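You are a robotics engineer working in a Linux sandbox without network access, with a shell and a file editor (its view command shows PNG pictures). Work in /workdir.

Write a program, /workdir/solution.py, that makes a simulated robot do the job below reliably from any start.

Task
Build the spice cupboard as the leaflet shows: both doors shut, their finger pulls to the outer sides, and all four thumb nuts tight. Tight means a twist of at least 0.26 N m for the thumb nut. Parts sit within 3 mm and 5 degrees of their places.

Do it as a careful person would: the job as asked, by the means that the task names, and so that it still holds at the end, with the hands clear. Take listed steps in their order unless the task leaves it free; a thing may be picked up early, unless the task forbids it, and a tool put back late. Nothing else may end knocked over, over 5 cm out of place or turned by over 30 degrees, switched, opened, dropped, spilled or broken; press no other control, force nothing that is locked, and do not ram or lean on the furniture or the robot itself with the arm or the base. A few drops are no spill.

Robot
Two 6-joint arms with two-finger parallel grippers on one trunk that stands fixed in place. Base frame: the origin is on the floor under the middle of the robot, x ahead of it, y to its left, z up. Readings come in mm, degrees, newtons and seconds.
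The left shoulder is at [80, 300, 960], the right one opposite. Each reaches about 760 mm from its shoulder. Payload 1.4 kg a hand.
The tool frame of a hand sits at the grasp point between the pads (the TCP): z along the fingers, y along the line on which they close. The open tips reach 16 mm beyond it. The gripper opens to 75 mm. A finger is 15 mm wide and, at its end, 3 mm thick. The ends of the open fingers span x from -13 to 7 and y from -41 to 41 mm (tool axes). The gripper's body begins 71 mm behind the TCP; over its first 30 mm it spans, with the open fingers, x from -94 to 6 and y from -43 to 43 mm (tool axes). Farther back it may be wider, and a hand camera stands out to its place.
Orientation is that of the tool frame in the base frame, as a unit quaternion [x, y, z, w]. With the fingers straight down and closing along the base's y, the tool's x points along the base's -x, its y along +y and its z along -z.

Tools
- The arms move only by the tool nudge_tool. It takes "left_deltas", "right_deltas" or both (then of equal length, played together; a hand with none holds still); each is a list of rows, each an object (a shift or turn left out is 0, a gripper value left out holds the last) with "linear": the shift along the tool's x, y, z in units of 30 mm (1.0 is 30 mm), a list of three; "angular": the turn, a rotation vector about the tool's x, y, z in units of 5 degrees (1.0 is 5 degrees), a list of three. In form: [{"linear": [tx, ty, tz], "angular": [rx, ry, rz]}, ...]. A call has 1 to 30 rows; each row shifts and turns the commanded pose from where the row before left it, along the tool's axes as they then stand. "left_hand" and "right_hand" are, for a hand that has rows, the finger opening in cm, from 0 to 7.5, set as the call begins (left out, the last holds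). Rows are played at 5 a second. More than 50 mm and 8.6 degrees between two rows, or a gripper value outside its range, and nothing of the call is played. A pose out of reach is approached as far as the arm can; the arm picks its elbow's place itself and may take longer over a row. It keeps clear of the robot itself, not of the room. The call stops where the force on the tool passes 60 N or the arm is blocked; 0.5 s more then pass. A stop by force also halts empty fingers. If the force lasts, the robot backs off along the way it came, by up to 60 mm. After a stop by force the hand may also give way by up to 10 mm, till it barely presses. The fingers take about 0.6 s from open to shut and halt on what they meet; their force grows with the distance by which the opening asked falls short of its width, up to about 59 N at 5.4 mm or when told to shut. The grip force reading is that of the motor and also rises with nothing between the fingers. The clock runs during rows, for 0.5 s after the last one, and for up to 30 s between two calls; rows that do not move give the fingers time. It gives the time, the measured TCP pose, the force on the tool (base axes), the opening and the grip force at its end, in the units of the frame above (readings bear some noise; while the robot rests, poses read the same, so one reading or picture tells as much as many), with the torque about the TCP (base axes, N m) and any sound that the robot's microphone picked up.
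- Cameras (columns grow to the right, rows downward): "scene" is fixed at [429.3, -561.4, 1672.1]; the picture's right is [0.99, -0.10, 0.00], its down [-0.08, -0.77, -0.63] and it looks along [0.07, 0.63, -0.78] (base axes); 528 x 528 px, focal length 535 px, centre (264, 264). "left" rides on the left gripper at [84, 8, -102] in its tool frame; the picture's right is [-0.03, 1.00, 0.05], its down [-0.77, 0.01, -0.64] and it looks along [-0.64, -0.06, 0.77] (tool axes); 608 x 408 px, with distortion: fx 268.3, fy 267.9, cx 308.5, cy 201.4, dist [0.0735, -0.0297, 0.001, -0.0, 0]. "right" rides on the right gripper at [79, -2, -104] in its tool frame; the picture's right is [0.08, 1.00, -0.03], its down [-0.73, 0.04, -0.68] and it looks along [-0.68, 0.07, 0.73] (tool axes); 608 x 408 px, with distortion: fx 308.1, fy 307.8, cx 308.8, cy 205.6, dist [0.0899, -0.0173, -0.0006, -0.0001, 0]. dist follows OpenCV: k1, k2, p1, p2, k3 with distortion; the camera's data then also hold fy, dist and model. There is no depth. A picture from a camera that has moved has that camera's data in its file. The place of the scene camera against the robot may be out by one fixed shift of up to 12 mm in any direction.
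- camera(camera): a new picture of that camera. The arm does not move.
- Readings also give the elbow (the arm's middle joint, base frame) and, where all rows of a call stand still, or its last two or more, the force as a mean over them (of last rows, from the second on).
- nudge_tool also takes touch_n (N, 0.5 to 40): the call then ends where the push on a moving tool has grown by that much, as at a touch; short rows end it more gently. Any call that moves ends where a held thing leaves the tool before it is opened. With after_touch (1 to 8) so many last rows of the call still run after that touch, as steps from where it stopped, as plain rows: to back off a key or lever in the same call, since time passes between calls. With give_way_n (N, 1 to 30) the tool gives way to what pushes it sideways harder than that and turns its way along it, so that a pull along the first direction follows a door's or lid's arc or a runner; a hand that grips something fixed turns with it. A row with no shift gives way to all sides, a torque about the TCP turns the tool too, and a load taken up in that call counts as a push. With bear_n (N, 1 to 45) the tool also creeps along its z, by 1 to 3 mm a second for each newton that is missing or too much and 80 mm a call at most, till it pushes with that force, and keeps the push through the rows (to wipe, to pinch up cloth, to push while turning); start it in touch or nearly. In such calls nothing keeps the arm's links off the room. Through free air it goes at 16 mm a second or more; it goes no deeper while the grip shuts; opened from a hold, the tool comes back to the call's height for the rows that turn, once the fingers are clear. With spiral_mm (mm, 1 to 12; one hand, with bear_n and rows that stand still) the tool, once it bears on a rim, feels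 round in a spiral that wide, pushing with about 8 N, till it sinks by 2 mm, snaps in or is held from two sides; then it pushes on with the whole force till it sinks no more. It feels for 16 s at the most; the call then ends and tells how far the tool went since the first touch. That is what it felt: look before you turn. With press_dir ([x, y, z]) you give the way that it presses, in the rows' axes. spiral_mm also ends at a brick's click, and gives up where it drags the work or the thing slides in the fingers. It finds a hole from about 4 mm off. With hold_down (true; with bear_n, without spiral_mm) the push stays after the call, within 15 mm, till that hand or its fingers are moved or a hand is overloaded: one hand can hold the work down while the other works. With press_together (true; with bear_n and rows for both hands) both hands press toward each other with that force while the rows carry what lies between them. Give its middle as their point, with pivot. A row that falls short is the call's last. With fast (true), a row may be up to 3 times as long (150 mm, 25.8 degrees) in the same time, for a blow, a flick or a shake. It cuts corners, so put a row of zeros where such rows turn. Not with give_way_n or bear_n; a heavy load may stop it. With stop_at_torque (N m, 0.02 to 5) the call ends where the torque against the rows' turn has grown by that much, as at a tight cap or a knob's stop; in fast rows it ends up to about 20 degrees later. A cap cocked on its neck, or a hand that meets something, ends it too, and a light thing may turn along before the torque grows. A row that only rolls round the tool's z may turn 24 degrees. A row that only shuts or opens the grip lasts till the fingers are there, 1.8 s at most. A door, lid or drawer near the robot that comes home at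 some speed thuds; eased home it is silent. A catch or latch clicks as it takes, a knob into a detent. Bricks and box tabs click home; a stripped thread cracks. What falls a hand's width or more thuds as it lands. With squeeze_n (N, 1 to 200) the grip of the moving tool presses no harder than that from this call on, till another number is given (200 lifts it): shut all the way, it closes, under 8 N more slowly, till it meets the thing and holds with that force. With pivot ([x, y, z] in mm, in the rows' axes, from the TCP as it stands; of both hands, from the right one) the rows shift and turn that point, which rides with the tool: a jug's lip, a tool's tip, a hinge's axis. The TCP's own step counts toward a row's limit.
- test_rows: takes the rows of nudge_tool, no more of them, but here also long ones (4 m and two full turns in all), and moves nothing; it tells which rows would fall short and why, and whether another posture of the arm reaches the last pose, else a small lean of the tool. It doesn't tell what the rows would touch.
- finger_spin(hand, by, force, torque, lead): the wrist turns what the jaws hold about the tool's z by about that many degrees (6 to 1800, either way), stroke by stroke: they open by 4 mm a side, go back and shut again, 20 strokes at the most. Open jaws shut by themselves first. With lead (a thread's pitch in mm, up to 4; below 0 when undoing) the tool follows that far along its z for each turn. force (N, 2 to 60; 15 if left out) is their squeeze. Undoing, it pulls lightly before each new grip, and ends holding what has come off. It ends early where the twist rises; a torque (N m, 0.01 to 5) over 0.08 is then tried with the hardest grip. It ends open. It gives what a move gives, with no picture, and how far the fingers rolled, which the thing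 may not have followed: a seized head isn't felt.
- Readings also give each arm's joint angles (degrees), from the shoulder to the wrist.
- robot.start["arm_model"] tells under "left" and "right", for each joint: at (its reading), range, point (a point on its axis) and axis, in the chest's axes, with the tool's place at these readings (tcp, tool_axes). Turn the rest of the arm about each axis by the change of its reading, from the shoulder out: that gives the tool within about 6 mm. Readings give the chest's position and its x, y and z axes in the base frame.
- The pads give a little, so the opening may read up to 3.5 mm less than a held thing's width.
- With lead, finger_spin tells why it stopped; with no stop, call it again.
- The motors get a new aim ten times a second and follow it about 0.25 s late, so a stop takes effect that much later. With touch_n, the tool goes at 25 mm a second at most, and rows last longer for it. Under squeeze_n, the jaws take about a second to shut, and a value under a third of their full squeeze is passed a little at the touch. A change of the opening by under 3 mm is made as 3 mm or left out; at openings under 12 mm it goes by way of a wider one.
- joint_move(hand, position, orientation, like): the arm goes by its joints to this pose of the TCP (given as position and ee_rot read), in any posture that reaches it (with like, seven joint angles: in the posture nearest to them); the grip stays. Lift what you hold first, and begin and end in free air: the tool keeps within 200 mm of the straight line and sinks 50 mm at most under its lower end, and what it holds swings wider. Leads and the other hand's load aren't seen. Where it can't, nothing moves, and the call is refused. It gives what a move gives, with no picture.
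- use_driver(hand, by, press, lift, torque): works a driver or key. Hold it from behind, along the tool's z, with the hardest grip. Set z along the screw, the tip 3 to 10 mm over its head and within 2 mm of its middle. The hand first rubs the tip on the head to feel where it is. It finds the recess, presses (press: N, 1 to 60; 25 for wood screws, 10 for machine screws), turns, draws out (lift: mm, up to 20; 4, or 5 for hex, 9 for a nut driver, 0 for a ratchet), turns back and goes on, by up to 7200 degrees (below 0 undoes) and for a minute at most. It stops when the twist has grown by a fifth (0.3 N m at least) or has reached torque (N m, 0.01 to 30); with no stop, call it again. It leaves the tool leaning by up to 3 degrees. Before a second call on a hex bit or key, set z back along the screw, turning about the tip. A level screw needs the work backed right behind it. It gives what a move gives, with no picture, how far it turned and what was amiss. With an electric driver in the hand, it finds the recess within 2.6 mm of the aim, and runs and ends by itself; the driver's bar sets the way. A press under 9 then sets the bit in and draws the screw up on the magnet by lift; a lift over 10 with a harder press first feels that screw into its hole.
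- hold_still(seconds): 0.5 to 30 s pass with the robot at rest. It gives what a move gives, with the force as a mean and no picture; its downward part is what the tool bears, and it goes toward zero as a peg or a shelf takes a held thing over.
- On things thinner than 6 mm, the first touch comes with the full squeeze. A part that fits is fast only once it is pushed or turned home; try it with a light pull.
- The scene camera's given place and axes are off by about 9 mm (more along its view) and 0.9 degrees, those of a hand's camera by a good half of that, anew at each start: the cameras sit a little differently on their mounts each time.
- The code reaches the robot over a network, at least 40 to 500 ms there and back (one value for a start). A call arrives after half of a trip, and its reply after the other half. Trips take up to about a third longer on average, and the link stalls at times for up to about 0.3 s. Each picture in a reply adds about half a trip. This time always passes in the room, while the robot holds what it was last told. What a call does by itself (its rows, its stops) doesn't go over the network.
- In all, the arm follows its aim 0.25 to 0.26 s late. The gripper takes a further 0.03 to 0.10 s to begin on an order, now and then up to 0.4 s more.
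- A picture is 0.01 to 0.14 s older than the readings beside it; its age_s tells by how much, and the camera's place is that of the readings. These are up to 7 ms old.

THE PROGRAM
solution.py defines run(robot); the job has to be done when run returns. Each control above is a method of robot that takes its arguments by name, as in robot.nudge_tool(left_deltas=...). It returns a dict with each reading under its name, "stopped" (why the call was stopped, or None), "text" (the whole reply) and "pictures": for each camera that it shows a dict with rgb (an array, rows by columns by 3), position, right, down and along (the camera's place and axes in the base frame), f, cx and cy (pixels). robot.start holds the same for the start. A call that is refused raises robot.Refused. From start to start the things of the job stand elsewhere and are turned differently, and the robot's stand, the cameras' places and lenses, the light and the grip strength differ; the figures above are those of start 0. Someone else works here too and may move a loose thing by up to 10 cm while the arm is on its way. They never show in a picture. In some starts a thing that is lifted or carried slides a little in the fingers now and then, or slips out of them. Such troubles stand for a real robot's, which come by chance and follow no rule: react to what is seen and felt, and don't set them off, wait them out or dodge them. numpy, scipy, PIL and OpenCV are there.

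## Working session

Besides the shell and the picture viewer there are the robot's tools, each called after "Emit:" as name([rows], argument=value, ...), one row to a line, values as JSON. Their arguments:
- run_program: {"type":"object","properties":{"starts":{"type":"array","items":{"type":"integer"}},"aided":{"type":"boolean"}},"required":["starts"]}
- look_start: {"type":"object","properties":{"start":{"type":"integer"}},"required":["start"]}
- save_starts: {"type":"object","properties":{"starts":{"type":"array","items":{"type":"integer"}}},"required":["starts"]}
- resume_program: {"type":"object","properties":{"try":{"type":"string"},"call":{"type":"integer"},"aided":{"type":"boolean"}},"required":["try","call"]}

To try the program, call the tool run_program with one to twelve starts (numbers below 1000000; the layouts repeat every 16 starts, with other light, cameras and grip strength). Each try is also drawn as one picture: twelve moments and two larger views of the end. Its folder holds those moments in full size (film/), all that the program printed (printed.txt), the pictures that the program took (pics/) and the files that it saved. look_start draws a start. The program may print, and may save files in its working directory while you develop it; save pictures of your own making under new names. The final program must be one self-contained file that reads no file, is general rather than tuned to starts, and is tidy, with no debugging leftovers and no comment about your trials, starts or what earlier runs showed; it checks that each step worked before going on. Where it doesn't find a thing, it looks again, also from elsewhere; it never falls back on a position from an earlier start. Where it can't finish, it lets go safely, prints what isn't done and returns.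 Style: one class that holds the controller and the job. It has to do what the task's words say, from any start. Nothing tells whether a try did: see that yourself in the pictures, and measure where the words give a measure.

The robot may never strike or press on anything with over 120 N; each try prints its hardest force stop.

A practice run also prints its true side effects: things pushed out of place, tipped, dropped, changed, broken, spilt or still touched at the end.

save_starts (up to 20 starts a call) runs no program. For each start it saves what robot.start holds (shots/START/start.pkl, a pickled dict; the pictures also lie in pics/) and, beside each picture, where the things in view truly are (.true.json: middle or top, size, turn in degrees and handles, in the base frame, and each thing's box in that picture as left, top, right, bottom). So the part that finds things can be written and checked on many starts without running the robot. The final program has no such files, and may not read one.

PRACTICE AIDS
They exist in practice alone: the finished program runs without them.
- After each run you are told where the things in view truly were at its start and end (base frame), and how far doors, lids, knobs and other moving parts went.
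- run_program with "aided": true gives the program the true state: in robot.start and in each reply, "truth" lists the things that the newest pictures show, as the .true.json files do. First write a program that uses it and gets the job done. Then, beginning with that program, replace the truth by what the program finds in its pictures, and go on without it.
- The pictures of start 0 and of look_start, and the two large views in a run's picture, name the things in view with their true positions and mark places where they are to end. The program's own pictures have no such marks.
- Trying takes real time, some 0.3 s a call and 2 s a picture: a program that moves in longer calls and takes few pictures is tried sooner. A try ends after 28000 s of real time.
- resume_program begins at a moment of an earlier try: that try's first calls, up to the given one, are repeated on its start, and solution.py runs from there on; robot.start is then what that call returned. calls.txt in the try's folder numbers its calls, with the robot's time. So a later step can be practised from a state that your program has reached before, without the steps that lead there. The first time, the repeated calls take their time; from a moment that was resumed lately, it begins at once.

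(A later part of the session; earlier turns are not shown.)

```bash
cd /workdir && ls && cat src/00_head.py src/05_shapes.py
```

```text
dev
pics
runs
shots
solution.py
src
start0
t1.py
t2.py
t3.py
t4.py
v
"""Builds the spice cupboard with two soft arms.

All parts are tracked by matching the edges of their models to the pictures. One Kalman filter
holds their poses together with the errors of both arms and of all cameras. A planner picks hand,
grasp and, where needed, a place to set a part down in between. Lengths are in mm, angles in rad.
"""
import itertools
from types import SimpleNamespace as Record

import cv2
import numpy as np
from scipy.spatial import ConvexHull
from scipy.spatial.transform import Rotation

DEG = np.pi / 180
UP = np.array([0.0, 0.0, 1.0])
SIDE = {"left": 1.0, "right": -1.0}
OTHER = {"left": "right", "right": "left"}


# ---------------------------------------------------------------- rigid motions

def turn(axis, angle):
    angle = np.asarray(angle, float)
    T = np.tile(np.eye(4), angle.shape + (1, 1))
    i, j = (axis + 1) % 3, (axis + 2) % 3
    T[..., i, i] = T[..., j, j] = np.cos(angle)
    T[..., j, i] = np.sin(angle)
    T[..., i, j] = -T[..., j, i]
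    return T


def shift(x, y, z):
    x, y, z = np.broadcast_arrays(x, y, z)
    T = np.tile(np.eye(4), x.shape + (1, 1))
    T[..., 0, 3], T[..., 1, 3], T[..., 2, 3] = x, y, z
    return T


def inverse(T):
    out = np.array(T)
    out[..., :3, :3] = np.swapaxes(T[..., :3, :3], -1, -2)
    out[..., :3, 3:] = -out[..., :3, :3] @ T[..., :3, 3:]
    return out


def carry(T, points):
    """The points (n, 3) moved by one or many poses."""
    return np.asarray(points) @ np.swapaxes(T[..., :3, :3], -1, -2) + T[..., None, :3, 3]


def motion(six):
    """A pose from a shift and a rotation vector."""
    T = shift(*six[:3])
    T[:3, :3] = cv2.Rodrigues(np.array(six[3:], float))[0]
    return T


def six_of(T):
    return np.r_[T[:3, 3], Rotation.from_matrix(T[:3, :3]).as_rotvec()]


def twists(T):
    """Columns: the world twists of small shifts along and turns about a frame's axes."""
    R = T[:3, :3]
    x, y, z = T[:3, 3]
    out = np.zeros((6, 6))
    out[:3, :3] = out[3:, 3:] = R
    out[:3, 3:] = np.array([[0, -z, y], [z, 0, -x], [-y, x, 0]]) @ R
    return out


def unit(v):
    return v / (np.linalg.norm(v, axis=-1, keepdims=True) + 1e-12)


def heading(T):
    return np.arctan2(T[1, 0] - T[0, 1], T[0, 0] + T[1, 1])


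# ---------------------------------------------------------------- the arm

UPPER_ARM, FOREARM, ELBOW_BEND, WRIST, HAND, CRANK = 264.0, 252.24, 13.76 * DEG, 74.0, 166.3, 44.0
JOINT_LOW = np.array([-120, -70, 22, -86, -80, -116]) * DEG
JOINT_HIGH = np.array([120, 112, 168, 86, 80, 116]) * DEG
FINGERS_DOWN = np.diag([-1.0, 1.0, -1.0, 1.0])
JOINT_AXES = (2, 1, 1, 1, 0, 2)


def shoulder(hand):
    return np.array([60.0, 300.0 * SIDE[hand], 960.0])


def links(hand, q):
    """The frames of the six joints and of the tool."""
    offsets = (shoulder(hand), (20, 0, 0), (0, 0, UPPER_ARM), (0, 0, FOREARM), (0, 0, -WRIST), (0, 0, 0))
    zeros = (0, 0, -ELBOW_BEND, ELBOW_BEND - np.pi, 0, 0)
    frames = [np.eye(4)]
    for j in range(6):
        frames.append(frames[-1] @ shift(*offsets[j]) @ turn(JOINT_AXES[j], q[..., j] + zeros[j]))
    return frames[1:] + [frames[-1] @ shift(-CRANK, 0, -HAND) @ FINGERS_DOWN]


def forward(hand, q):
    return links(hand, np.asarray(q))[-1]


def backward(hand, T):
    """Joint angles for tool poses. Beyond reach the elbow comes out below its range."""
    z, x = T[..., :3, 2], T[..., :3, 0]
    w = T[..., :3, 3] - HAND * z - CRANK * x - shoulder(hand)
    swing = np.arctan2(w[..., 1], w[..., 0])
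    c, s = np.cos(swing), np.sin(swing)
    aside = np.arcsin(np.clip(c * z[..., 1] - s * z[..., 0], -1, 1))
    pitch = np.arctan2(c * z[..., 0] + s * z[..., 1], -z[..., 2])
    out = np.hypot(w[..., 0], w[..., 1]) - 20 - WRIST * np.sin(pitch)
    up = w[..., 2] + WRIST * np.cos(pitch)
    cosine = (out ** 2 + up ** 2 - UPPER_ARM ** 2 - FOREARM ** 2) / (2 * UPPER_ARM * FOREARM)
    elbow = np.arccos(np.clip(cosine, -1, 1))
    lift = np.arctan2(out, up) - np.arctan2(FOREARM * np.sin(elbow), UPPER_ARM + FOREARM * np.cos(elbow))
    wrist = (turn(2, swing) @ turn(1, -pitch) @ turn(0, aside))[..., :3, :3]
    roll = np.arctan2(-(wrist[..., 1] * x).sum(-1), -(wrist[..., 0] * x).sum(-1))
    elbow = elbow + ELBOW_BEND
    return np.stack([swing, lift, elbow, np.pi - pitch - lift - elbow, aside, roll], -1)


def joint_room(q):
    return np.minimum(q - JOINT_LOW, JOINT_HIGH - q).min(-1)


def joint_twists(frames):
    return np.stack([twists(T)[:, 3 + a] for T, a in zip(frames, JOINT_AXES)], 1)


# ---------------------------------------------------------------- shapes

PLANES = 8


def box(x, y, z):
    """A box from three ranges; a single number stands for a range about zero."""
    return np.array([sorted(r) if np.ndim(r) else (-r, r) for r in (x, y, z)], float).T


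def box_planes(b):
    """A convex solid is a set of planes (normal, offset); inside, all of them give less than 0."""
    planes = np.c_[np.r_[-np.eye(3), np.eye(3)], np.r_[b[0], -b[1]]]
    return np.resize(planes, (PLANES, 4))


def hull_planes(points):
    return np.resize(np.unique(ConvexHull(points).equations.round(5), axis=0), (PLANES, 4))


def line(a, b, radius=0.0, step=6.0):
    """An edge as rows of middle, direction, half length and, for a cylinder's side, its radius."""
    a, b = np.array(a, float), np.array(b, float)
    length = np.linalg.norm(b - a)
    n = int(np.clip(round(length / step), 1, 8 + length / 20))
    middles = a + np.outer((np.arange(n) + 0.5) / n, b - a)
    return np.c_[middles, np.tile(np.r_[unit(b - a), length / n / 2, radius], (n, 1))]


def ring(centre, radius, axis=2):
    n = 8 if radius < 6 else 16
    T = shift(*centre) @ turn(axis, np.arange(n) * 2 * np.pi / n)
    out, along = T[:, :3, (axis + 1) % 3], T[:, :3, (axis + 2) % 3]
    return np.c_[T[:, :3, 3] + radius * out, along, np.full(n, radius * 2 / n), np.zeros(n)]


def box_edges(b):
    for axis in range(3):
        for i, j in itertools.product((0, 1), repeat=2):
            ends = b.copy()
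            ends[:, (axis + 1) % 3], ends[:, (axis + 2) % 3] = b[i, (axis + 1) % 3], b[j, (axis + 2) % 3]
            yield axis, line(*ends)


def creases(boxes):
    """The edges of a union of boxes."""
    boxes = np.array(boxes)
    for b in boxes:
        for axis, edge in box_edges(b):
            around = np.roll([[0, 1, 1], [0, 1, -1], [0, -1, -1], [0, -1, 1]], axis, 1)
            probes = (edge[:, None, :3] + 0.05 * around)[:, :, None]
            filled = ((probes > boxes[:, 0]) & (probes < boxes[:, 1])).all(-1).any(-1)
            if (filled.sum(1) % 2).any():
                yield edge[filled.sum(1) % 2 == 1]


def shape(boxes=(), cylinders=(), rings=()):
    """A model: edges for matching, and convex solids and surface points for hiding and collisions."""
    edges = list(creases(boxes)) + [ring(*r) for r in rings]
    solids = [box_planes(b) for b in boxes]
    for x, y, low, high, r in cylinders:
        edges += [line((x, y, low), (x, y, high), side * r) for side in (1, -1)] + [ring((x, y, high), r)]
        for angle in np.arange(4 if r > 6 else 1) * np.pi / 4:
            slab = box(0.92 * r, (0.38 if r > 6 else 0.92) * r, (low, high))
            solids.append(box_planes(slab) @ inverse(shift(x, y, 0) @ turn(2, angle)))
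    labels = np.concatenate([np.full(len(e), i) for i, e in enumerate(edges)])
    edges = np.concatenate(edges)
    bounds = np.array([edges[:, :3].min(0), edges[:, :3].max(0)])
    return Record(edges=edges, labels=labels, solids=np.array(solids), bounds=bounds,
                  middle=bounds.mean(0), radius=np.linalg.norm(bounds[1] - bounds[0]) / 2)


def both(make):
    return [make(1), make(-1)]


def corners(make):
    return [make(a, b) for a in (1, -1) for b in (1, -1)]


# Each part is drawn as it sits in the cupboard (x to the back, y to the left), with its origin
# underneath. All sizes are scaled by one factor, which is measured.
ROD_X, ROD_Y, ROD_TOP = 50.0, 120.0, 162.0
BASE_TOP, SEAT, POST, PLANK, BOARD, NUT = 24.0, 3.0, 137.6, 62.0, 10.0, 10.0
RACK_FLOOR, RACK_TOP = 6.2, 22.0
SHAPES = {
    "base": shape(
        [box(68, 138, (-16, -SEAT)), box(68, 107.5, (-SEAT, 0))]
        + both(lambda b: box(68, (132.5 * b, 138 * b), (-SEAT, 0)))
        + both(lambda b: box(37.5, (107.5 * b, 132.5 * b), (-SEAT, 0)))
        + corners(lambda a, b: box((62.5 * a, 68 * a), (107.5 * b, 132.5 * b), (-SEAT, 0))),
        corners(lambda a, b: (ROD_X * a, ROD_Y * b, -SEAT, ROD_TOP, 2.5))),
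    "post": shape([box(7, 7, (0, POST))] + corners(lambda a, b: box((5.7 * a, 12 * a), (5.7 * b, 12 * b), (0, POST))),
                  rings=[((0, 0, POST), 3.5), ((0, 0, 0), 3.5)]),
    "long plank": shape([box(5, 112.5, (0, PLANK))]),
    "short plank": shape([box(5, 42.5, (0, PLANK))]),
    "track": shape([box(8.3, 107.5, (0, 2)), box(0.6, 107.5, (2, 10))]
                   + both(lambda a: box((6 * a, 8.3 * a), 107.5, (2, 12)))
                   + both(lambda b: box(5, (107.5 * b, 112.5 * b), (0, 2)))),
    "shelf": shape([box(37.5, 125, (0, BOARD)), box((37.5, 55), 107.5, (0, BOARD)),
                    box((-37.5, -32.5), 100, (BOARD, 26))]),
    "door": shape([box(2, 58.75, (0, 130.35))], rings=both(lambda a: ((2 * a, 38, 65), 11, 0))),
    "top": shape([box(68, 138, (0, BOARD)), box((-68, -63), 80, (BOARD, 26))],
                 rings=corners(lambda a, b: ((ROD_X * a, ROD_Y * b, BOARD), 3.5))),
    "rail": shape([box(13.5, 134, (0, 2)), box((11.5, 13.5), 80, (2, 28))],
                  rings=both(lambda b: ((0, ROD_Y * b, 2), 3.5))),
    "nut": shape(cylinders=[(0, 0, 0, NUT, 12)], rings=[((0, 0, NUT), 2.5), ((0, 0, 0), 12)]),
}

# The gripper in the tool frame. A finger is drawn with its pad at y = 0 and its back toward +y.
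FINGER = np.array([(7, 0, 16), (-8, 0, 16), (7, 3, 16), (-8, 3, 16),
                   (7, 0, -62), (-88, 0, -62), (7, 30, -62), (-88, 30, -62)], float)
PALM = box((-96, 8), 45, (-100, -61))


ARM_BOXES = [(1, box(38, 38, (-60, 300))), (2, box((-30, 75), 38, (-30, 280))), (3, box((-30, 85), 35, (-105, 30))),
             (6, box((-76, -12), 32, (-190, -100))), (6, box((-20, 120), 18, (-140, -90)))]
BENCH_GUESS = 730.0
WOBBLE = np.array([0.15, 0.15, 0.15, 0.4, 0.4, 0.4]) * DEG
DIRECTIONS = 12
TOLERANCES = (2.0, 4.0, 8.0, 16.0)
```

```bash
cd /workdir && cat src/10_state.py src/20_vision.py
```

```text
class CupboardBuilder:
    """The controller and the job."""

    def __init__(self, robot):
        self.robot = robot
        self.rng = np.random.default_rng(0)
        self.x, self.P = np.zeros(0), np.zeros((0, 0))
        self.size = self.unknowns([0.04])
        self.height = self.unknowns([10.0])
        self.scene = self.unknowns([9, 9, 14] + [0.9 * DEG] * 3)
        self.glare = {camera: self.unknowns([0.15]) for camera in ("scene", *SIDE)}
        self.arms = {}
        self.bodies = []
        for hand in SIDE:
            self.arms[hand] = Record(
                offset=self.unknowns(np.array([1, 1, 1, 3, 3, 3]) * DEG),
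                sag=self.unknowns(np.array([0, 1, 1, 1, 1, 0.3]) * DEG),
                play=self.unknowns(np.array([0.2, 0.2, 0.2, 0.5, 0.5, 0.5]) * DEG),
                wobble=self.unknowns(WOBBLE), mount=self.unknowns([4, 4, 6] + [0.5 * DEG] * 3),
                q=None, drift=np.zeros(6), load=None)
        self.read(robot.start)
        for hand, arm in self.arms.items():
            arm.command = forward(hand, arm.q)
            arm.camera = inverse(arm.command) @ self.given_pose(robot.start["pictures"][hand])

    # ------------------------------------------------------------ what is known

    def unknowns(self, spreads):
        """Adds unknowns to the filter and returns their indices."""
        first = len(self.x)
        self.x = np.r_[self.x, np.zeros(len(spreads))]
        self.P = np.pad(self.P, (0, len(spreads)))
        index = np.arange(first, len(self.x))
        self.loosen(index, spreads)
        return index

    def loosen(self, index, spreads, keep=1.0):
        """Keeps this share of some unknowns and adds fresh doubt to them."""
        keep = np.broadcast_to(keep, len(index))
        self.x[index] *= keep
        self.P[index] *= keep[:, None]
        self.P[:, index] *= keep
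        self.P[index, index] += np.square(spreads)

    @property
    def scale(self):
        return 1 + self.x[self.size[0]]

    @property
    def bench(self):
        return BENCH_GUESS + self.x[self.height[0]]

    def add_body(self, kind, pose, spreads, parent="bench"):
        body = Record(kind=kind, shape=SHAPES[kind], index=self.unknowns(np.zeros(6)), fitted=False, support=0.0)
        self.attach(body, parent, pose, spreads)
        self.bodies.append(body)
        return body

    def attach(self, body, parent, pose, spreads):
        """Gives a body a new pose on the bench, the base or a hand; spreads in mm and degrees."""
        body.parent, body.pose = parent, pose
        self.loosen(body.index, np.r_[spreads[:3], np.multiply(spreads[3:], DEG)], keep=0.0)

    def doubt(self, body, spreads):
        self.loosen(body.index, np.r_[spreads[:3], np.multiply(spreads[3:], DEG)])

    def read(self, reply):
        """Takes in a reply's readings."""
        self.reply = reply
        for hand, arm in self.arms.items():
            j, side = reply[hand + "_joint angles"], SIDE[hand]
            q = np.array([-side * j[0], j[1], j[3], j[4], side * (j[5] - 90), side * j[6]]) * DEG
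            frames = links(hand, q)
            S = joint_twists(frames)
            J = S[:3] + np.cross(S[3:].T, frames[-1][:3, 3]).T
            miss = reply[hand + "_position"] - frames[-1][:3, 3]
            q += J.T @ np.linalg.solve(J @ J.T + 200 ** 2 * np.eye(3), miss)
            if arm.q is not None and np.abs(q - arm.q).max() > 0.06 * DEG:
                moved = (q - arm.q) / DEG
                arm.drift = np.clip(arm.drift + moved / 0.4, -1, 1)
                keep = np.exp(-np.abs(moved) / 10 - np.abs(moved).max() / 40)
                self.loosen(arm.wobble, WOBBLE * np.sqrt(1 - keep ** 2), keep)
            arm.q, arm.opening = q, reply[hand + "_opening"]

    def joint_errors(self, hand, q):
        """The matrix that gives, from the unknowns, how far each joint truly is from its reading."""
        arm = self.arms[hand]
        frames = links(hand, q)
        weight = (frames[-1] @ [-CRANK, 0, -105, 1])[:3]
        lever = np.array([np.cross(weight - T[:3, 3], -UP) @ T[:3, a] for T, a in zip(frames, JOINT_AXES)])
        E = np.zeros((6, len(self.x)))
        joints = np.arange(6)
        E[joints, arm.offset] = E[joints, arm.wobble] = 1
        E[joints, arm.sag] = lever / [1, 500, 400, 150, 100, 50]
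        E[joints, arm.play] = np.clip(lever / 5 - arm.drift, -1, 1)
        return E

    def frame(self, what):
        """The true pose of the bench, a hand or a body, and its twist for each unknown."""
        if not isinstance(what, str):
            T, J = self.frame(what.parent)
            T = T @ what.pose @ motion(self.x[what.index])
            J[:, what.index] = twists(T)
            return T, J
        if what == "bench":
            J = np.zeros((6, len(self.x)))
            J[2, self.height] = 1
            return shift(0, 0, self.bench), J
        E = self.joint_errors(what, self.arms[what].q)
        frames = links(what, self.arms[what].q + E @ self.x)
        return frames[-1], joint_twists(frames) @ E

    def where(self, what):
        return self.frame(what)[0]

    def solids(self, body, pose=None):
        T = self.where(body) if pose is None else pose
        return body.shape.solids * [1, 1, 1, self.scale] @ inverse(T)

    def arm_solids(self, hand, whole=True):
        """Convex solids around the gripper and, if asked, the rest of the arm."""
        arm = self.arms[hand]
        frames = links(hand, arm.q + self.joint_errors(hand, arm.q) @ self.x)
        half = max(arm.opening, 0) / 2
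        parts = [hull_planes((FINGER + (0, half, 0)) * (1, side, 1)) for side in (1, -1)]
        parts += [box_planes(PALM), box_planes(box((-96, 8), half + 30, (-70, -56)))]
        solids = [p @ inverse(frames[6]) for p in parts]
        if whole:
            solids += [box_planes(b) @ inverse(frames[j]) for j, b in ARM_BOXES]
        return np.array(solids)

    # ------------------------------------------------------------ seeing

    @staticmethod
    def given_pose(picture):
        T = shift(*picture["position"])
        T[:3, :3] = Rotation.from_matrix(np.c_[picture["right"], picture["down"], picture["along"]]).as_matrix()
        return T

    def prepare(self, camera, picture):
        """A picture with its lens data and, for each direction, the distance to the nearest edge."""
        rgb = np.asarray(picture["rgb"], np.float32)
        smooth = cv2.GaussianBlur(rgb, (0, 0), 0.9)
        gx, gy = cv2.Sobel(smooth, -1, 1, 0, scale=1 / 8), cv2.Sobel(smooth, -1, 0, 1, scale=1 / 8)
        best = (gx ** 2 + gy ** 2).argmax(-1)[..., None]
        gx, gy = np.take_along_axis(gx, best, -1)[..., 0], np.take_along_axis(gy, best, -1)[..., 0]
        grain = max(0.5, float(np.percentile(np.hypot(gx, gy)[::3, ::3], 40)))
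        found = cv2.Canny((gx * 64).astype(np.int16), (gy * 64).astype(np.int16),
                          64 * (1 + 1.5 * grain), 64 * (2 + 2.5 * grain), L2gradient=True) > 0
        angle = np.arctan2(gx[found], -gy[found])
        distance = np.empty((DIRECTIONS,) + found.shape, np.float32)
        for k in range(DIRECTIONS):
            free = np.ones(found.shape, np.uint8)
            free[found] = np.abs(np.sin(angle - k * np.pi / DIRECTIONS)) > np.sin(19 * DEG)
            distance[k] = cv2.distanceTransform(free, cv2.DIST_L2, 3)
        return Record(camera=camera, given=self.given_pose(picture), rgb=rgb, grain=grain,
                      distance=(np.minimum(distance, 25) * 10).astype(np.uint8),
                      focal=np.array([picture["f"], picture.get("fy", picture["f"])]),
                      centre=np.array([picture["cx"], picture["cy"]]) - 0.5,
                      lens=np.array(picture.get("dist", np.zeros(5))), pose=None)

    def camera_frame(self, view):
        if view.camera == "scene":
            T, J, index = view.given, np.zeros((6, len(self.x))), self.scene
        else:
            T, J = self.frame(view.camera)
            T, index = T @ self.arms[view.camera].camera, self.arms[view.camera].mount
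        T = T @ motion(self.x[index])
        J[:, index] = twists(T)
        return T, J

    @staticmethod
    def project(view, pose, points, border=3):
        """Pixels of world points, and which of them fall inside the picture."""
        c = (points - pose[:3, 3]) @ pose[:3, :3]
        depth = np.maximum(c[..., 2], 1.0)
        x, y = c[..., 0] / depth, c[..., 1] / depth
        r2 = np.minimum(x * x + y * y, 2.5)
        k1, k2, p1, p2, k3 = view.lens
        gain = 1 + r2 * (k1 + r2 * (k2 + r2 * k3)) + 2 * (p1 * y + p2 * x)
        pixels = np.stack([x * gain + p2 * r2, y * gain + p1 * r2], -1) * view.focal + view.centre
        high, wide = view.rgb.shape[:2]
        u, v = pixels[..., 0], pixels[..., 1]
        inside = (depth > 15) & (r2 < 2.5) & (np.minimum(u, v) > border)
        return pixels, inside & (u < wide - 1 - border) & (v < high - 1 - border)

    @staticmethod
    def hidden(eye, points, solids):
        """Which points lie behind any of the convex solids."""
        out = np.zeros(len(points), bool)
        points = np.c_[points, np.ones(len(points))].astype(np.float32)
        for planes, a in zip(solids.astype(np.float32), (solids @ np.r_[eye, 1]).astype(np.float32)):
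            facing = a > 0
            if facing.any():
                behind = np.flatnonzero((planes[facing] @ points.T).max(0) < 0)
                if len(behind):
                    b = planes @ points[behind].T
                    t = a[:, None] / (a[:, None] - b + 1e-9)
                    leaves = np.where(b[~facing] > 0, t[~facing], 1).min(0)
                    out[behind[t[facing].max(0) < leaves]] = True
        return out

    def screens(self, camera):
        """All that can hide something from this camera."""
        solids = [self.solids(body) + (0, 0, 0, 0.25) for body in self.bodies]
        for hand in SIDE:
            solids.append(self.arm_solids(hand, hand != camera) - (0, 0, 0, 1.0 if hand == camera else 2.0))
        return np.concatenate(solids)

    def edge_points(self, body, rows, eye):
        """World middles and directions of some of a body's edge pieces."""
        T = self.where(body)
        points, along = carry(T, rows[:, :3] * self.scale), rows[:, 3:6] @ T[:3, :3].T
        return points + unit(np.cross(along, points - eye)) * rows[:, 7:] * self.scale, along

    def visible(self, view, bodies):
        """For each body that shows, which of its edge pieces do."""
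        pose = self.camera_frame(view)[0]
        eye = pose[:3, 3]
        points, probes = [], []
        for body in bodies:
            points.append(self.edge_points(body, body.shape.edges, eye)[0])
            probes.append(points[-1] + unit(eye - points[-1]) * 3 * np.abs(body.shape.edges[:, 7:]).clip(0, 3))
        seen = self.project(view, pose, np.concatenate(points))[1]
        seen[seen] = ~self.hidden(eye, np.concatenate(probes)[seen], self.screens(view.camera))
        seen = np.split(seen, np.cumsum([len(p) for p in points])[:-1])
        return [(body, np.flatnonzero(s)) for body, s in zip(bodies, seen) if s.sum() >= 4]

    def outline(self, view, shown):
        """Where the shown edge pieces should be in the picture, and how the unknowns move them."""
        pose, camera_twists = self.camera_frame(view)
        columns = []
        for number, (body, which) in enumerate(shown):
            rows = body.shape.edges[which]
            T, J = self.frame(body)
            points, along = self.edge_points(body, rows, pose[:3, 3])
            probed = self.project(view, pose, points[:, None] + np.r_[np.zeros((1, 3)), 0.1 * np.eye(3)])[0]
            G = np.swapaxes(probed[:, 1:] - probed[:, :1], 1, 2) * 10
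            A = np.concatenate([G, np.cross(points[:, None], G)], -1) @ (J - camera_twists)
            A[..., self.size[0]] = (G @ (rows[:, :3] @ T[:3, :3].T)[..., None])[..., 0]
            span = (G @ along[..., None])[..., 0] * rows[:, 6:7]
            columns.append((probed[:, 0], span, A, np.full(len(rows), number), body.shape.labels[which] + 1000 * number))
        pixels, span, A, owner, label = (np.concatenate(c) for c in zip(*columns))
        return Record(pixels=pixels, span=span, normal=unit(span)[:, ::-1] * (-1, 1), A=A, owner=owner, label=label)

    @staticmethod
    def direction_bins(span):
        return np.round(np.arctan2(span[..., 1], span[..., 0]) * DIRECTIONS / np.pi).astype(int) % DIRECTIONS

    def search(self, view, edges):
        """Within what the filter allows, the change of the unknowns that lays the outline on edges."""
        length = np.linalg.norm(edges.span, axis=1)
        pick = self.rng.choice(len(length), min(len(length), 220), replace=False, p=length / length.sum())
        A = edges.A[pick].reshape(-1, len(self.x))
        used = np.flatnonzero(np.abs(A).max(0) > 0)
        values, vectors = np.linalg.eigh(self.P[np.ix_(used, used)])
        U, S, _ = np.linalg.svd(A[:, used] @ (vectors * np.sqrt(values.clip(0))), full_matrices=False)
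        reach = S / np.sqrt(len(pick))
        n = min(6, int((reach > 0.3).sum()))
        if reach[0] < 0.7:
            return np.zeros(len(self.x))
        modes, reach = (U[:, :n] * S[:n]).T.astype(np.float32), reach[:n]
        high, wide = view.rgb.shape[:2]
        start = self.direction_bins(edges.span[pick]) * high * wide
        weight = np.minimum(length[pick], 3).astype(np.float32)
        rest = (edges.pixels[pick] + 0.5).astype(np.float32)

        def score(z, tolerance):
            at = ((z.astype(np.float32) @ modes).reshape(len(z), -1, 2) + rest).astype(np.int32)
            d = view.distance.ravel()[start + at[..., 1].clip(0, high - 1) * wide + at[..., 0].clip(0, wide - 1)]
            near = np.maximum(0, 1 - np.arange(256, dtype=np.float32) / (10 * tolerance))
            return near[d] @ weight / weight.sum() - 0.003 * (z ** 2).sum(1)

        count = int(np.clip(np.prod(1 + reach / 1.5) * 60, 150, 6000))
        z = np.r_[np.zeros((1, n)), self.rng.normal(0, 1.4, (count, n))]
        tolerance = np.clip(reach[0] / 2.5, 2.0, 9.0)
        for keep in (24, 16, 10, 6, 4, 3, 2, 1)[0 if reach[0] > 4 else 3:]:
            ranked = z[np.argsort(-score(z, tolerance))[:400]]
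            best = []
            while len(ranked) and len(best) < keep:
                best.append(ranked[0])
                ranked = ranked[np.linalg.norm((ranked - ranked[0]) * reach, axis=1) > tolerance]
            step = np.minimum(0.35 * tolerance / reach, 0.7)
            z = np.r_[best, np.repeat(best, 100, 0) + self.rng.normal(0, 1, (100 * len(best), n)) * step
                      * self.rng.uniform(0.2, 1, (100 * len(best), 1))]
            tolerance = max(2.0, tolerance * 0.72)
        z = z[score(z, tolerance).argmax()]
        return self.P @ (A.T @ (U[:, :n] @ (z / S[:n])))

    @staticmethod
    def measure(view, edges, window):
        """Across each edge piece: how far the picture's edge lies, how clear it is, and its bright side."""
        steps = np.arange(-5, 5.01, 0.5)
        at = (edges.pixels[:, None, None] + edges.normal[:, None, None] * steps[:, None, None]
              + edges.span[:, None, None] * np.linspace(-0.75, 0.75, 5)[:, None])
        at = at.reshape(len(at), -1, 2).astype(np.float32)
        profile = cv2.remap(view.rgb, at, None, cv2.INTER_CUBIC, borderMode=cv2.BORDER_REPLICATE)
        profile = profile.reshape(len(at), len(steps), 5, 3).mean(2)
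        slope = (profile[:, 3:] - profile[:, :-3]) / 1.5
        steps = steps[3:] - 0.75
        strength = np.sqrt((slope ** 2).mean(-1))
        left, middle, right = strength[:, :-2], strength[:, 1:-1], strength[:, 2:]
        peak = (middle >= left) & (middle > right) & (middle > 1.2 + 1.2 * view.grain)
        peak &= middle > 0.2 * strength.max(1, keepdims=True)
        merit = peak * np.sqrt(middle) * np.exp(-0.5 * (steps[1:-1] / window) ** 2)
        k = (np.arange(len(at)), merit.argmax(1))
        offset = steps[1:-1][k[1]] + 0.25 * (right[k] - left[k]) / np.maximum(2 * middle[k] - left[k] - right[k], 1e-6)
        clarity = peak[k] * middle[k] / (middle[k] + 3 + 2 * view.grain)
        return np.where(peak[k], offset, 9.0), clarity, np.tanh(slope[:, 1:-1][k].mean(-1) / 25)

    def refine(self, view, shown, start):
        """An iterated Kalman update from this first guess; nothing is committed."""
        prior = self.x
        self.x = prior + start
        for window in (1.8, 1.2, 0.9, 0.8):
            edges = self.outline(view, shown)
            offset, clarity, bright = self.measure(view, edges, window)
            H = (edges.normal[:, None] @ edges.A)[:, 0]
            H[:, self.glare[view.camera][0]] = -bright
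            offset = offset + bright * self.x[self.glare[view.camera]]
            length = 2 * np.linalg.norm(edges.span, axis=1)
            label = np.unique(edges.label, return_inverse=True)[1]
            share = length / (12 + np.bincount(label, length)[label] / 4)
            weight = share * clarity * np.maximum(0, 1 - (offset / (2 * window)) ** 2) ** 2 / 0.35 ** 2
            used = np.flatnonzero(np.abs(H).max(0) > 0)
            H = H[:, used]
            information = H.T @ (H * weight[:, None])
            gain = self.P[:, used] @ np.linalg.inv(np.eye(len(used)) + information @ self.P[np.ix_(used, used)])
            x = prior + gain @ (H.T @ (weight * (offset + H @ (self.x - prior)[used])))
            offset = offset - H @ (x - self.x)[used]
            self.x = x
        self.x = prior
        P = self.P - gain @ information @ self.P[used]
        extent = np.bincount(edges.owner, length)
        support = np.bincount(edges.owner, length * (np.abs(offset) < 0.8)) / extent
        return Record(x=x, P=(P + P.T) / 2, extent=extent, support=support, edges=edges, offset=offset, weight=weight,
                      shown=shown, quality=support @ extent / extent.sum())

    def match(self, view, bodies):
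        """Fits these bodies together to the picture; None if they do not show."""
        shown = self.visible(view, bodies)
        if not shown:
            return None
        prior = self.x
        start = self.search(view, self.outline(view, shown))
        if start.any():
            self.x = prior + start
            shown = self.visible(view, bodies)
            self.x = prior
        return self.refine(view, shown, start) if shown else None

    def commit(self, fit):
        self.x, self.P = fit.x, fit.P
```

```bash
cd /workdir && cat dev/kin.py dev/off.py t4.py solution.py dev/mont.py dev/crop.py; ls runs
```

```text
import numpy as np, pickle, time
from scipy.spatial.transform import Rotation as Rot
np.set_printoptions(precision=2,suppress=True,linewidth=200)
SIDE={'left':1.0,'right':-1.0}
UPPER,FORE,BEND,WRIST,HAND,CRANK=264.0,252.24,np.radians(13.76),74.0,166.3,44.0
LO=np.radians([-148,-88,16,-88,-88,-118]);HI=np.radians([148,118,175,88,88,118])
def turn(axis,a):
    a=np.asarray(a,float);T=np.zeros(a.shape+(4,4));T[...]=np.eye(4)
    i,j=(axis+1)%3,(axis+2)%3
    T[...,i,i]=T[...,j,j]=np.cos(a);T[...,j,i]=np.sin(a);T[...,i,j]=-np.sin(a);return T
def shift(x,y,z):
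    T=np.eye(4);T[:3,3]=x,y,z;return T
def inv(T): return np.linalg.inv(T)
def fk(h,q):
    q=np.asarray(q)
    T=shift(60,300*SIDE[h],960)@turn(2,q[...,0])@shift(20,0,0)@turn(1,q[...,1])@shift(0,0,UPPER)@turn(1,q[...,2]-BEND)@shift(0,0,FORE)
    T=T@turn(1,q[...,3]+BEND-np.pi)@shift(0,0,-WRIST)@turn(0,q[...,4])@turn(2,q[...,5])@shift(-CRANK,0,-HAND)
    return T@np.diag([-1.,1,-1,1])
def ik(h,T):
    z,x=T[...,:3,2],T[...,:3,0]
    W=T[...,:3,3]-HAND*z-CRANK*x-[60,300*SIDE[h],960]
    f=np.arctan2(W[...,1],W[...,0]);c,s=np.cos(f),np.sin(f)
    b=np.arcsin(np.clip(-s*z[...,0]+c*z[...,1],-1,1))
    p=np.arctan2(c*z[...,0]+s*z[...,1],-z[...,2])
    r=np.hypot(W[...,0],W[...,1])-20-WRIST*np.sin(p);u=W[...,2]+WRIST*np.cos(p)
    k=(r*r+u*u-UPPER**2-FORE**2)/(2*UPPER*FORE)
    e=np.arccos(np.clip(k,-1,1))
    a2=np.arctan2(r,u)-np.arctan2(FORE*np.sin(e),UPPER+FORE*np.cos(e))
    M=np.swapaxes(turn(2,f)@turn(1,-p)@turn(0,b),-1,-2)[...,:3,:3]@(-x)[...,None]
    return np.stack([f,a2,e+BEND,np.pi-p-a2-e-BEND,b,np.arctan2(M[...,1,0],M[...,0,0])],-1)
def okq(q): return np.all((q>LO)&(q<HI),-1)
def joints(r,h):
    j=np.array(r[h+'_joint angles']);s=SIDE[h]
    return np.radians([-s*j[0],j[1],j[3],j[4],s*(j[5]-90),s*j[6]])
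def pose(r,h):
    T=np.eye(4);T[:3,:3]=Rot.from_quat(r[h+'_ee_rot']).as_matrix();T[:3,3]=r[h+'_position'];return T
def diff(A,B):
    return np.r_[B[:3,3]-A[:3,3],np.degrees(Rot.from_matrix(B[:3,:3]@A[:3,:3].T).as_rotvec())]
def tool(x,y,z,yaw=0,tilt=0,roll=0):
    return shift(x,y,z)@turn(2,np.radians(yaw))@turn(1,-np.radians(tilt))@turn(2,np.radians(roll))@np.diag([-1.,1,-1,1])
class Arm:
    def __init__(s,robot):
        s.robot=robot;s.r=robot.start;s.cmd={h:pose(s.r,h) for h in SIDE};s.log=[];s.n=0
    def rows(s,h,Ts):
        out=[];A=s.cmd[h]
        for T in Ts:
            D=inv(A)@T;A=T
            out.append({'linear':(D[:3,3]/30).tolist(),'angular':(np.degrees(Rot.from_matrix(D[:3,:3]).as_rotvec())/5).tolist()})
        return out
    def play(s,h,Ts,grip=None,**k):
        for i in range(0,len(Ts),30):
            a={h+'_deltas':s.rows(h,Ts[i:i+30])}
            if grip is not None:a[h+'_hand']=grip/10
            s.r=s.robot.nudge_tool(**a,**k);s.cmd[h]=Ts[i:i+30][-1]
            s.say()
        return s.r
    def say(s):
        ex=[l for l in s.r['text'].split('\n') if not l.startswith(('left_','right_','time_s','chest','left joints','right joints'))]
        if ex or s.r['stopped']:print('  !',s.r['stopped'],ex)
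    def go(s,h,T,still=1,**k):
        q0,q1=ik(h,s.cmd[h]),ik(h,T)
        if not okq(q1): print('unreachable',np.degrees(q1)); return
        n=1
        while True:
            Ts=fk(h,np.linspace(q0,q1,n+1))
            d=np.array([diff(a,b) for a,b in zip(Ts,Ts[1:])])
            if np.linalg.norm(d[:,:3],axis=1).max()<40 and np.linalg.norm(d[:,3:],axis=1).max()<8:break
            n+=1
        return s.play(h,list(Ts[1:])+[Ts[-1]]*still,**k)
    def line(s,h,d,n,still=0,**k):
        T=s.cmd[h];Ts=[shift(*(np.array(d)*(i+1)/n))@T for i in range(n)]
        return s.play(h,Ts+[Ts[-1]]*still,**k)
    def pic(s,c,tag=''):
        a=s.robot.camera(camera=c)
        s.n+=1
        pickle.dump(dict(cam=c,tag=tag,pic=a['pictures'][c],truth=a.get('truth'),r={k:v for k,v in s.r.items() if k!='pictures'},cmd=dict(s.cmd)),open(f'p{s.n:03d}.pkl','wb'))
        return a['pictures'][c]
    def show(s,h,tag=''):
        print(tag,'t',s.r['time_s'],'d',diff(s.cmd[h],pose(s.r,h)),'dq',np.degrees(joints(s.r,h)-ik(h,s.cmd[h])),'F',s.r[h+'_ft_force'],s.r[h+'_ft_torque'],s.r[h+'_opening'])
import os;os.environ.setdefault('OPENBLAS_NUM_THREADS','1')
import glob,pickle,time,sys,types
import numpy as np,cv2
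np.set_printoptions(precision=2,suppress=True,linewidth=200)
open('/workdir/dev/built.py','w').write(''.join(open(f).read() for f in sorted(glob.glob('/workdir/src/*.py'))))
sys.path.insert(0,'/workdir/dev')
import built
from built import *
KIND={'double track':'track','notched shelf':'shelf','cabinet top':'top','sliding door':'door','corner post':'post','hanging rail':'rail'}
def true_pose(t,s,bench):
    k=KIND.get(t['name'],t['name']);m=SHAPES[k].middle.copy()
    if k=='top':m[2]=9.5
    return k,shift(*t['centre'])@shift(0,0,-bench)@turn(2,(t['yaw']+90)*DEG)@shift(*(-m*s))
def draw(c,view,bodies=None,z=2,crop=None):
    im=cv2.resize(view.rgb,None,fx=z,fy=z,interpolation=cv2.INTER_CUBIC).clip(0,255).astype(np.uint8)
    sh=c.visible(view,bodies or c.bodies)
    if sh:
        e=c.outline(view,sh);off=c.measure(view,e,.8)[0]
        for p,s,o in zip(e.pixels,e.span,off):
            a,b=[tuple(int(v) for v in ((p+k*s*.45+.5)*z-.5)*16) for k in(-1,1)]
            cv2.line(im,a,b,(0,255,0) if abs(o)<.8 else (255,0,0),1,cv2.LINE_AA,4)
    if view.camera!='scene':im=np.ascontiguousarray(im[::-1,::-1])
    if crop:x,y,w=crop;im=im[max(0,y-w//2)*z:(y+w//2)*z,max(0,x-w//2)*z:(x+w//2)*z]
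    return im
def save(ims,name='/workdir/v/a.png',nc=2):
    h=max(i.shape[0] for i in ims);w=max(i.shape[1] for i in ims);nc=min(nc,len(ims))
    W=np.zeros((h*((len(ims)+nc-1)//nc),w*nc,3),np.uint8)
    for k,i in enumerate(ims):W[k//nc*h:k//nc*h+i.shape[0],k%nc*w:k%nc*w+i.shape[1]]=i
    cv2.imwrite(name,W[...,::-1])
import sys;sys.path.insert(0,'dev')
from off import *
run=sys.argv[1]
D=[pickle.load(open(f,'rb')) for f in sorted(glob.glob(f'runs/{run}/p*.pkl'))]
st=dict(D[0]['r']);st['pictures']={'left':D[0]['pic'],'right':D[3]['pic']}
for k in D[3]['r']:
    if k.startswith('right_'):st[k]=D[3]['r'][k]
c=CupboardBuilder(Record(start=st))
c.x[c.size]=.0465;c.x[c.height]=-4.7;c.P[0,0]=.001**2;c.P[1,1]=.4**2
for t in D[6]['truth']:
    k,T=true_pose(t,c.scale,c.bench);c.add_body(k,T,[1,1,.3,.2,.5,.5] if k!='door' else [4,1,.3,.2,3,.5])
base=c.add_body('base',shift(587,16,24)@turn(2,4.7*DEG),[15,15,3,.1,.1,2])
out=[];ims=[]
for i,d in enumerate(D):
    if i in(0,1,3,4):continue
    t0=time.time();c.read(d['r']);v=c.prepare(d['cam'],d['pic']);t1=time.time()
    f=c.match(v,c.bodies[:-1] if i==2 else c.bodies)
    if f and f.quality>.4:c.commit(f)
    if i==2:f=c.match(v,[base]);c.commit(f)
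    print(i,d['cam'],d['tag'],'%.2f %.2f q %.2f'%(t1-t0,time.time()-t1,f.quality),c.x[c.arms[d['cam']].wobble]/DEG if d['cam']!='scene' else c.x[c.scene])
    if i in (2,5,6,8):ims.append(draw(c,v))
    if i>14:break
print(c.where(base))
for h,a in c.arms.items():print(c.x[a.offset]/DEG,c.x[a.sag]/DEG,c.x[a.play]/DEG,c.x[a.mount])
save(ims[:2]+ims[3:],nc=2)
import sys;sys.path.insert(0,'/workdir/dev')
from kin import *
def run(robot):
    sys.stdout=open('log.txt','w',buffering=1)
    a=Arm(robot);rng=np.random.default_rng(1)
    X={}
    for h in SIDE:
        p=robot.start['pictures'][h];C=np.eye(4);C[:3,:3]=np.c_[p['right'],p['down'],p['along']];C[:3,3]=p['position']
        X[h]=inv(pose(robot.start,h))@C
    G=np.array([[0,0,16,1],[110,0,-115,1],[90,0,-90,1],[-94,43,-60,1],[-94,-43,-60,1],[6,43,-60,1],[6,-43,-60,1]]).T
    def safe(h,q):
        P=fk(h,q)@G
        return (P[...,2,:].min(-1)>955)&(P[...,0,:].max(-1)<720)
    def view(h,p,dmax,tag):
        q=rng.uniform(np.radians([-70,-30,30,-30,-50,-105]),np.radians([70,75,140,86,50,105]),(40000,6))
        c=(inv(fk(h,q)@X[h])@np.r_[p,1])
        ok=safe(h,q)&(c[:,2]>50)&(c[:,2]<dmax)&(abs(c[:,0]/c[:,2])<.35)&(abs(c[:,1]/c[:,2]+.33)<.1)
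        q0=ik(h,a.cmd[h])
        for k in q[ok]:
            if safe(h,np.linspace(q0,k,20)).all():
                a.go(h,fk(h,k),grip=0);a.pic(h,tag);return
        print('none',tag)
    park={h:tool(250,520*SIDE[h],1040,50*SIDE[h],30) for h in SIDE}
    for h in SIDE:
        a.go(h,tool(330,250*SIDE[h],1010,0,10))
        for g in [75,40,0]:
            a.line(h,[0,0,0],3,grip=g);a.pic(h,'fingers')
        a.go(h,park[h])
    a.pic('scene')
    for h in SIDE:
        for i in range(36): view(h,[587,16,750],480,'base')
        for n,p in ([('planks',[470,340,780]),('door',[395,430,800]),('rail',[640,340,740]),('shelf',[382,71,740])] if h=='left' else [('post',[450,-250,820]),('nut',[390,-260,760]),('top',[674,-325,760])]):
            for i in range(4): view(h,p,370,n)
        a.go(h,park[h])
import sys,pickle,numpy as np
from PIL import Image,ImageDraw
d=sys.argv[1];ids=[int(x) for x in sys.argv[2].split(',')];sc=float(sys.argv[3]) if len(sys.argv)>3 else 1.5
nc=2 if len(ids)<=4 else 3
if len(ids)==1:nc=1
W=Image.new('RGB',(608*nc,408*((len(ids)+nc-1)//nc)))
for i,k in enumerate(ids):
    p=pickle.load(open(f'{d}/p{k:03d}.pkl','rb'));im=Image.fromarray(p['pic']['rgb'])
    im=im.rotate(180) if p['cam']!='scene' else im.resize((408,408))
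    ImageDraw.Draw(im).text((3,3),f"{k} {p['cam']} {p['tag']}",fill=(255,255,0))
    W.paste(im,((i%nc)*608,(i//nc)*408))
W.resize((int(W.width*sc),int(W.height*sc)),Image.LANCZOS).save(sys.argv[4] if len(sys.argv)>4 else '/workdir/v/a.png')
import sys,pickle,numpy as np
from PIL import Image,ImageDraw
# args: size, then run:id:x:y:w (coordinates in the upright picture)
S=int(sys.argv[1]);A=sys.argv[2:];nc=min(len(A),3 if len(A)!=4 else 2)
W=Image.new('RGB',(S*nc,S*((len(A)+nc-1)//nc)))
for i,a in enumerate(A):
    d,k,x,y,w,*g=a.split(':');x,y,w=int(x),int(y),int(w)
    p=pickle.load(open(f'/workdir/runs/{d}/p{int(k):03d}.pkl','rb'));rgb=p['pic']['rgb']
    if g: rgb=(255*(rgb/255)**float(g[0])).astype(np.uint8)
    im=Image.fromarray(rgb)
    if p['cam']!='scene':im=im.rotate(180)
    W.paste(im.crop((x-w//2,y-w//2,x+w//2,y+w//2)).resize((S,S),Image.BICUBIC),((i%nc)*S,(i//nc)*S))
W.save('/workdir/v/a.png')
002_start6
003_start6
004_start14
004_start21
004_start30
004_start5
005_start6
006_start4
007_start22
007_start38
007_start6
```

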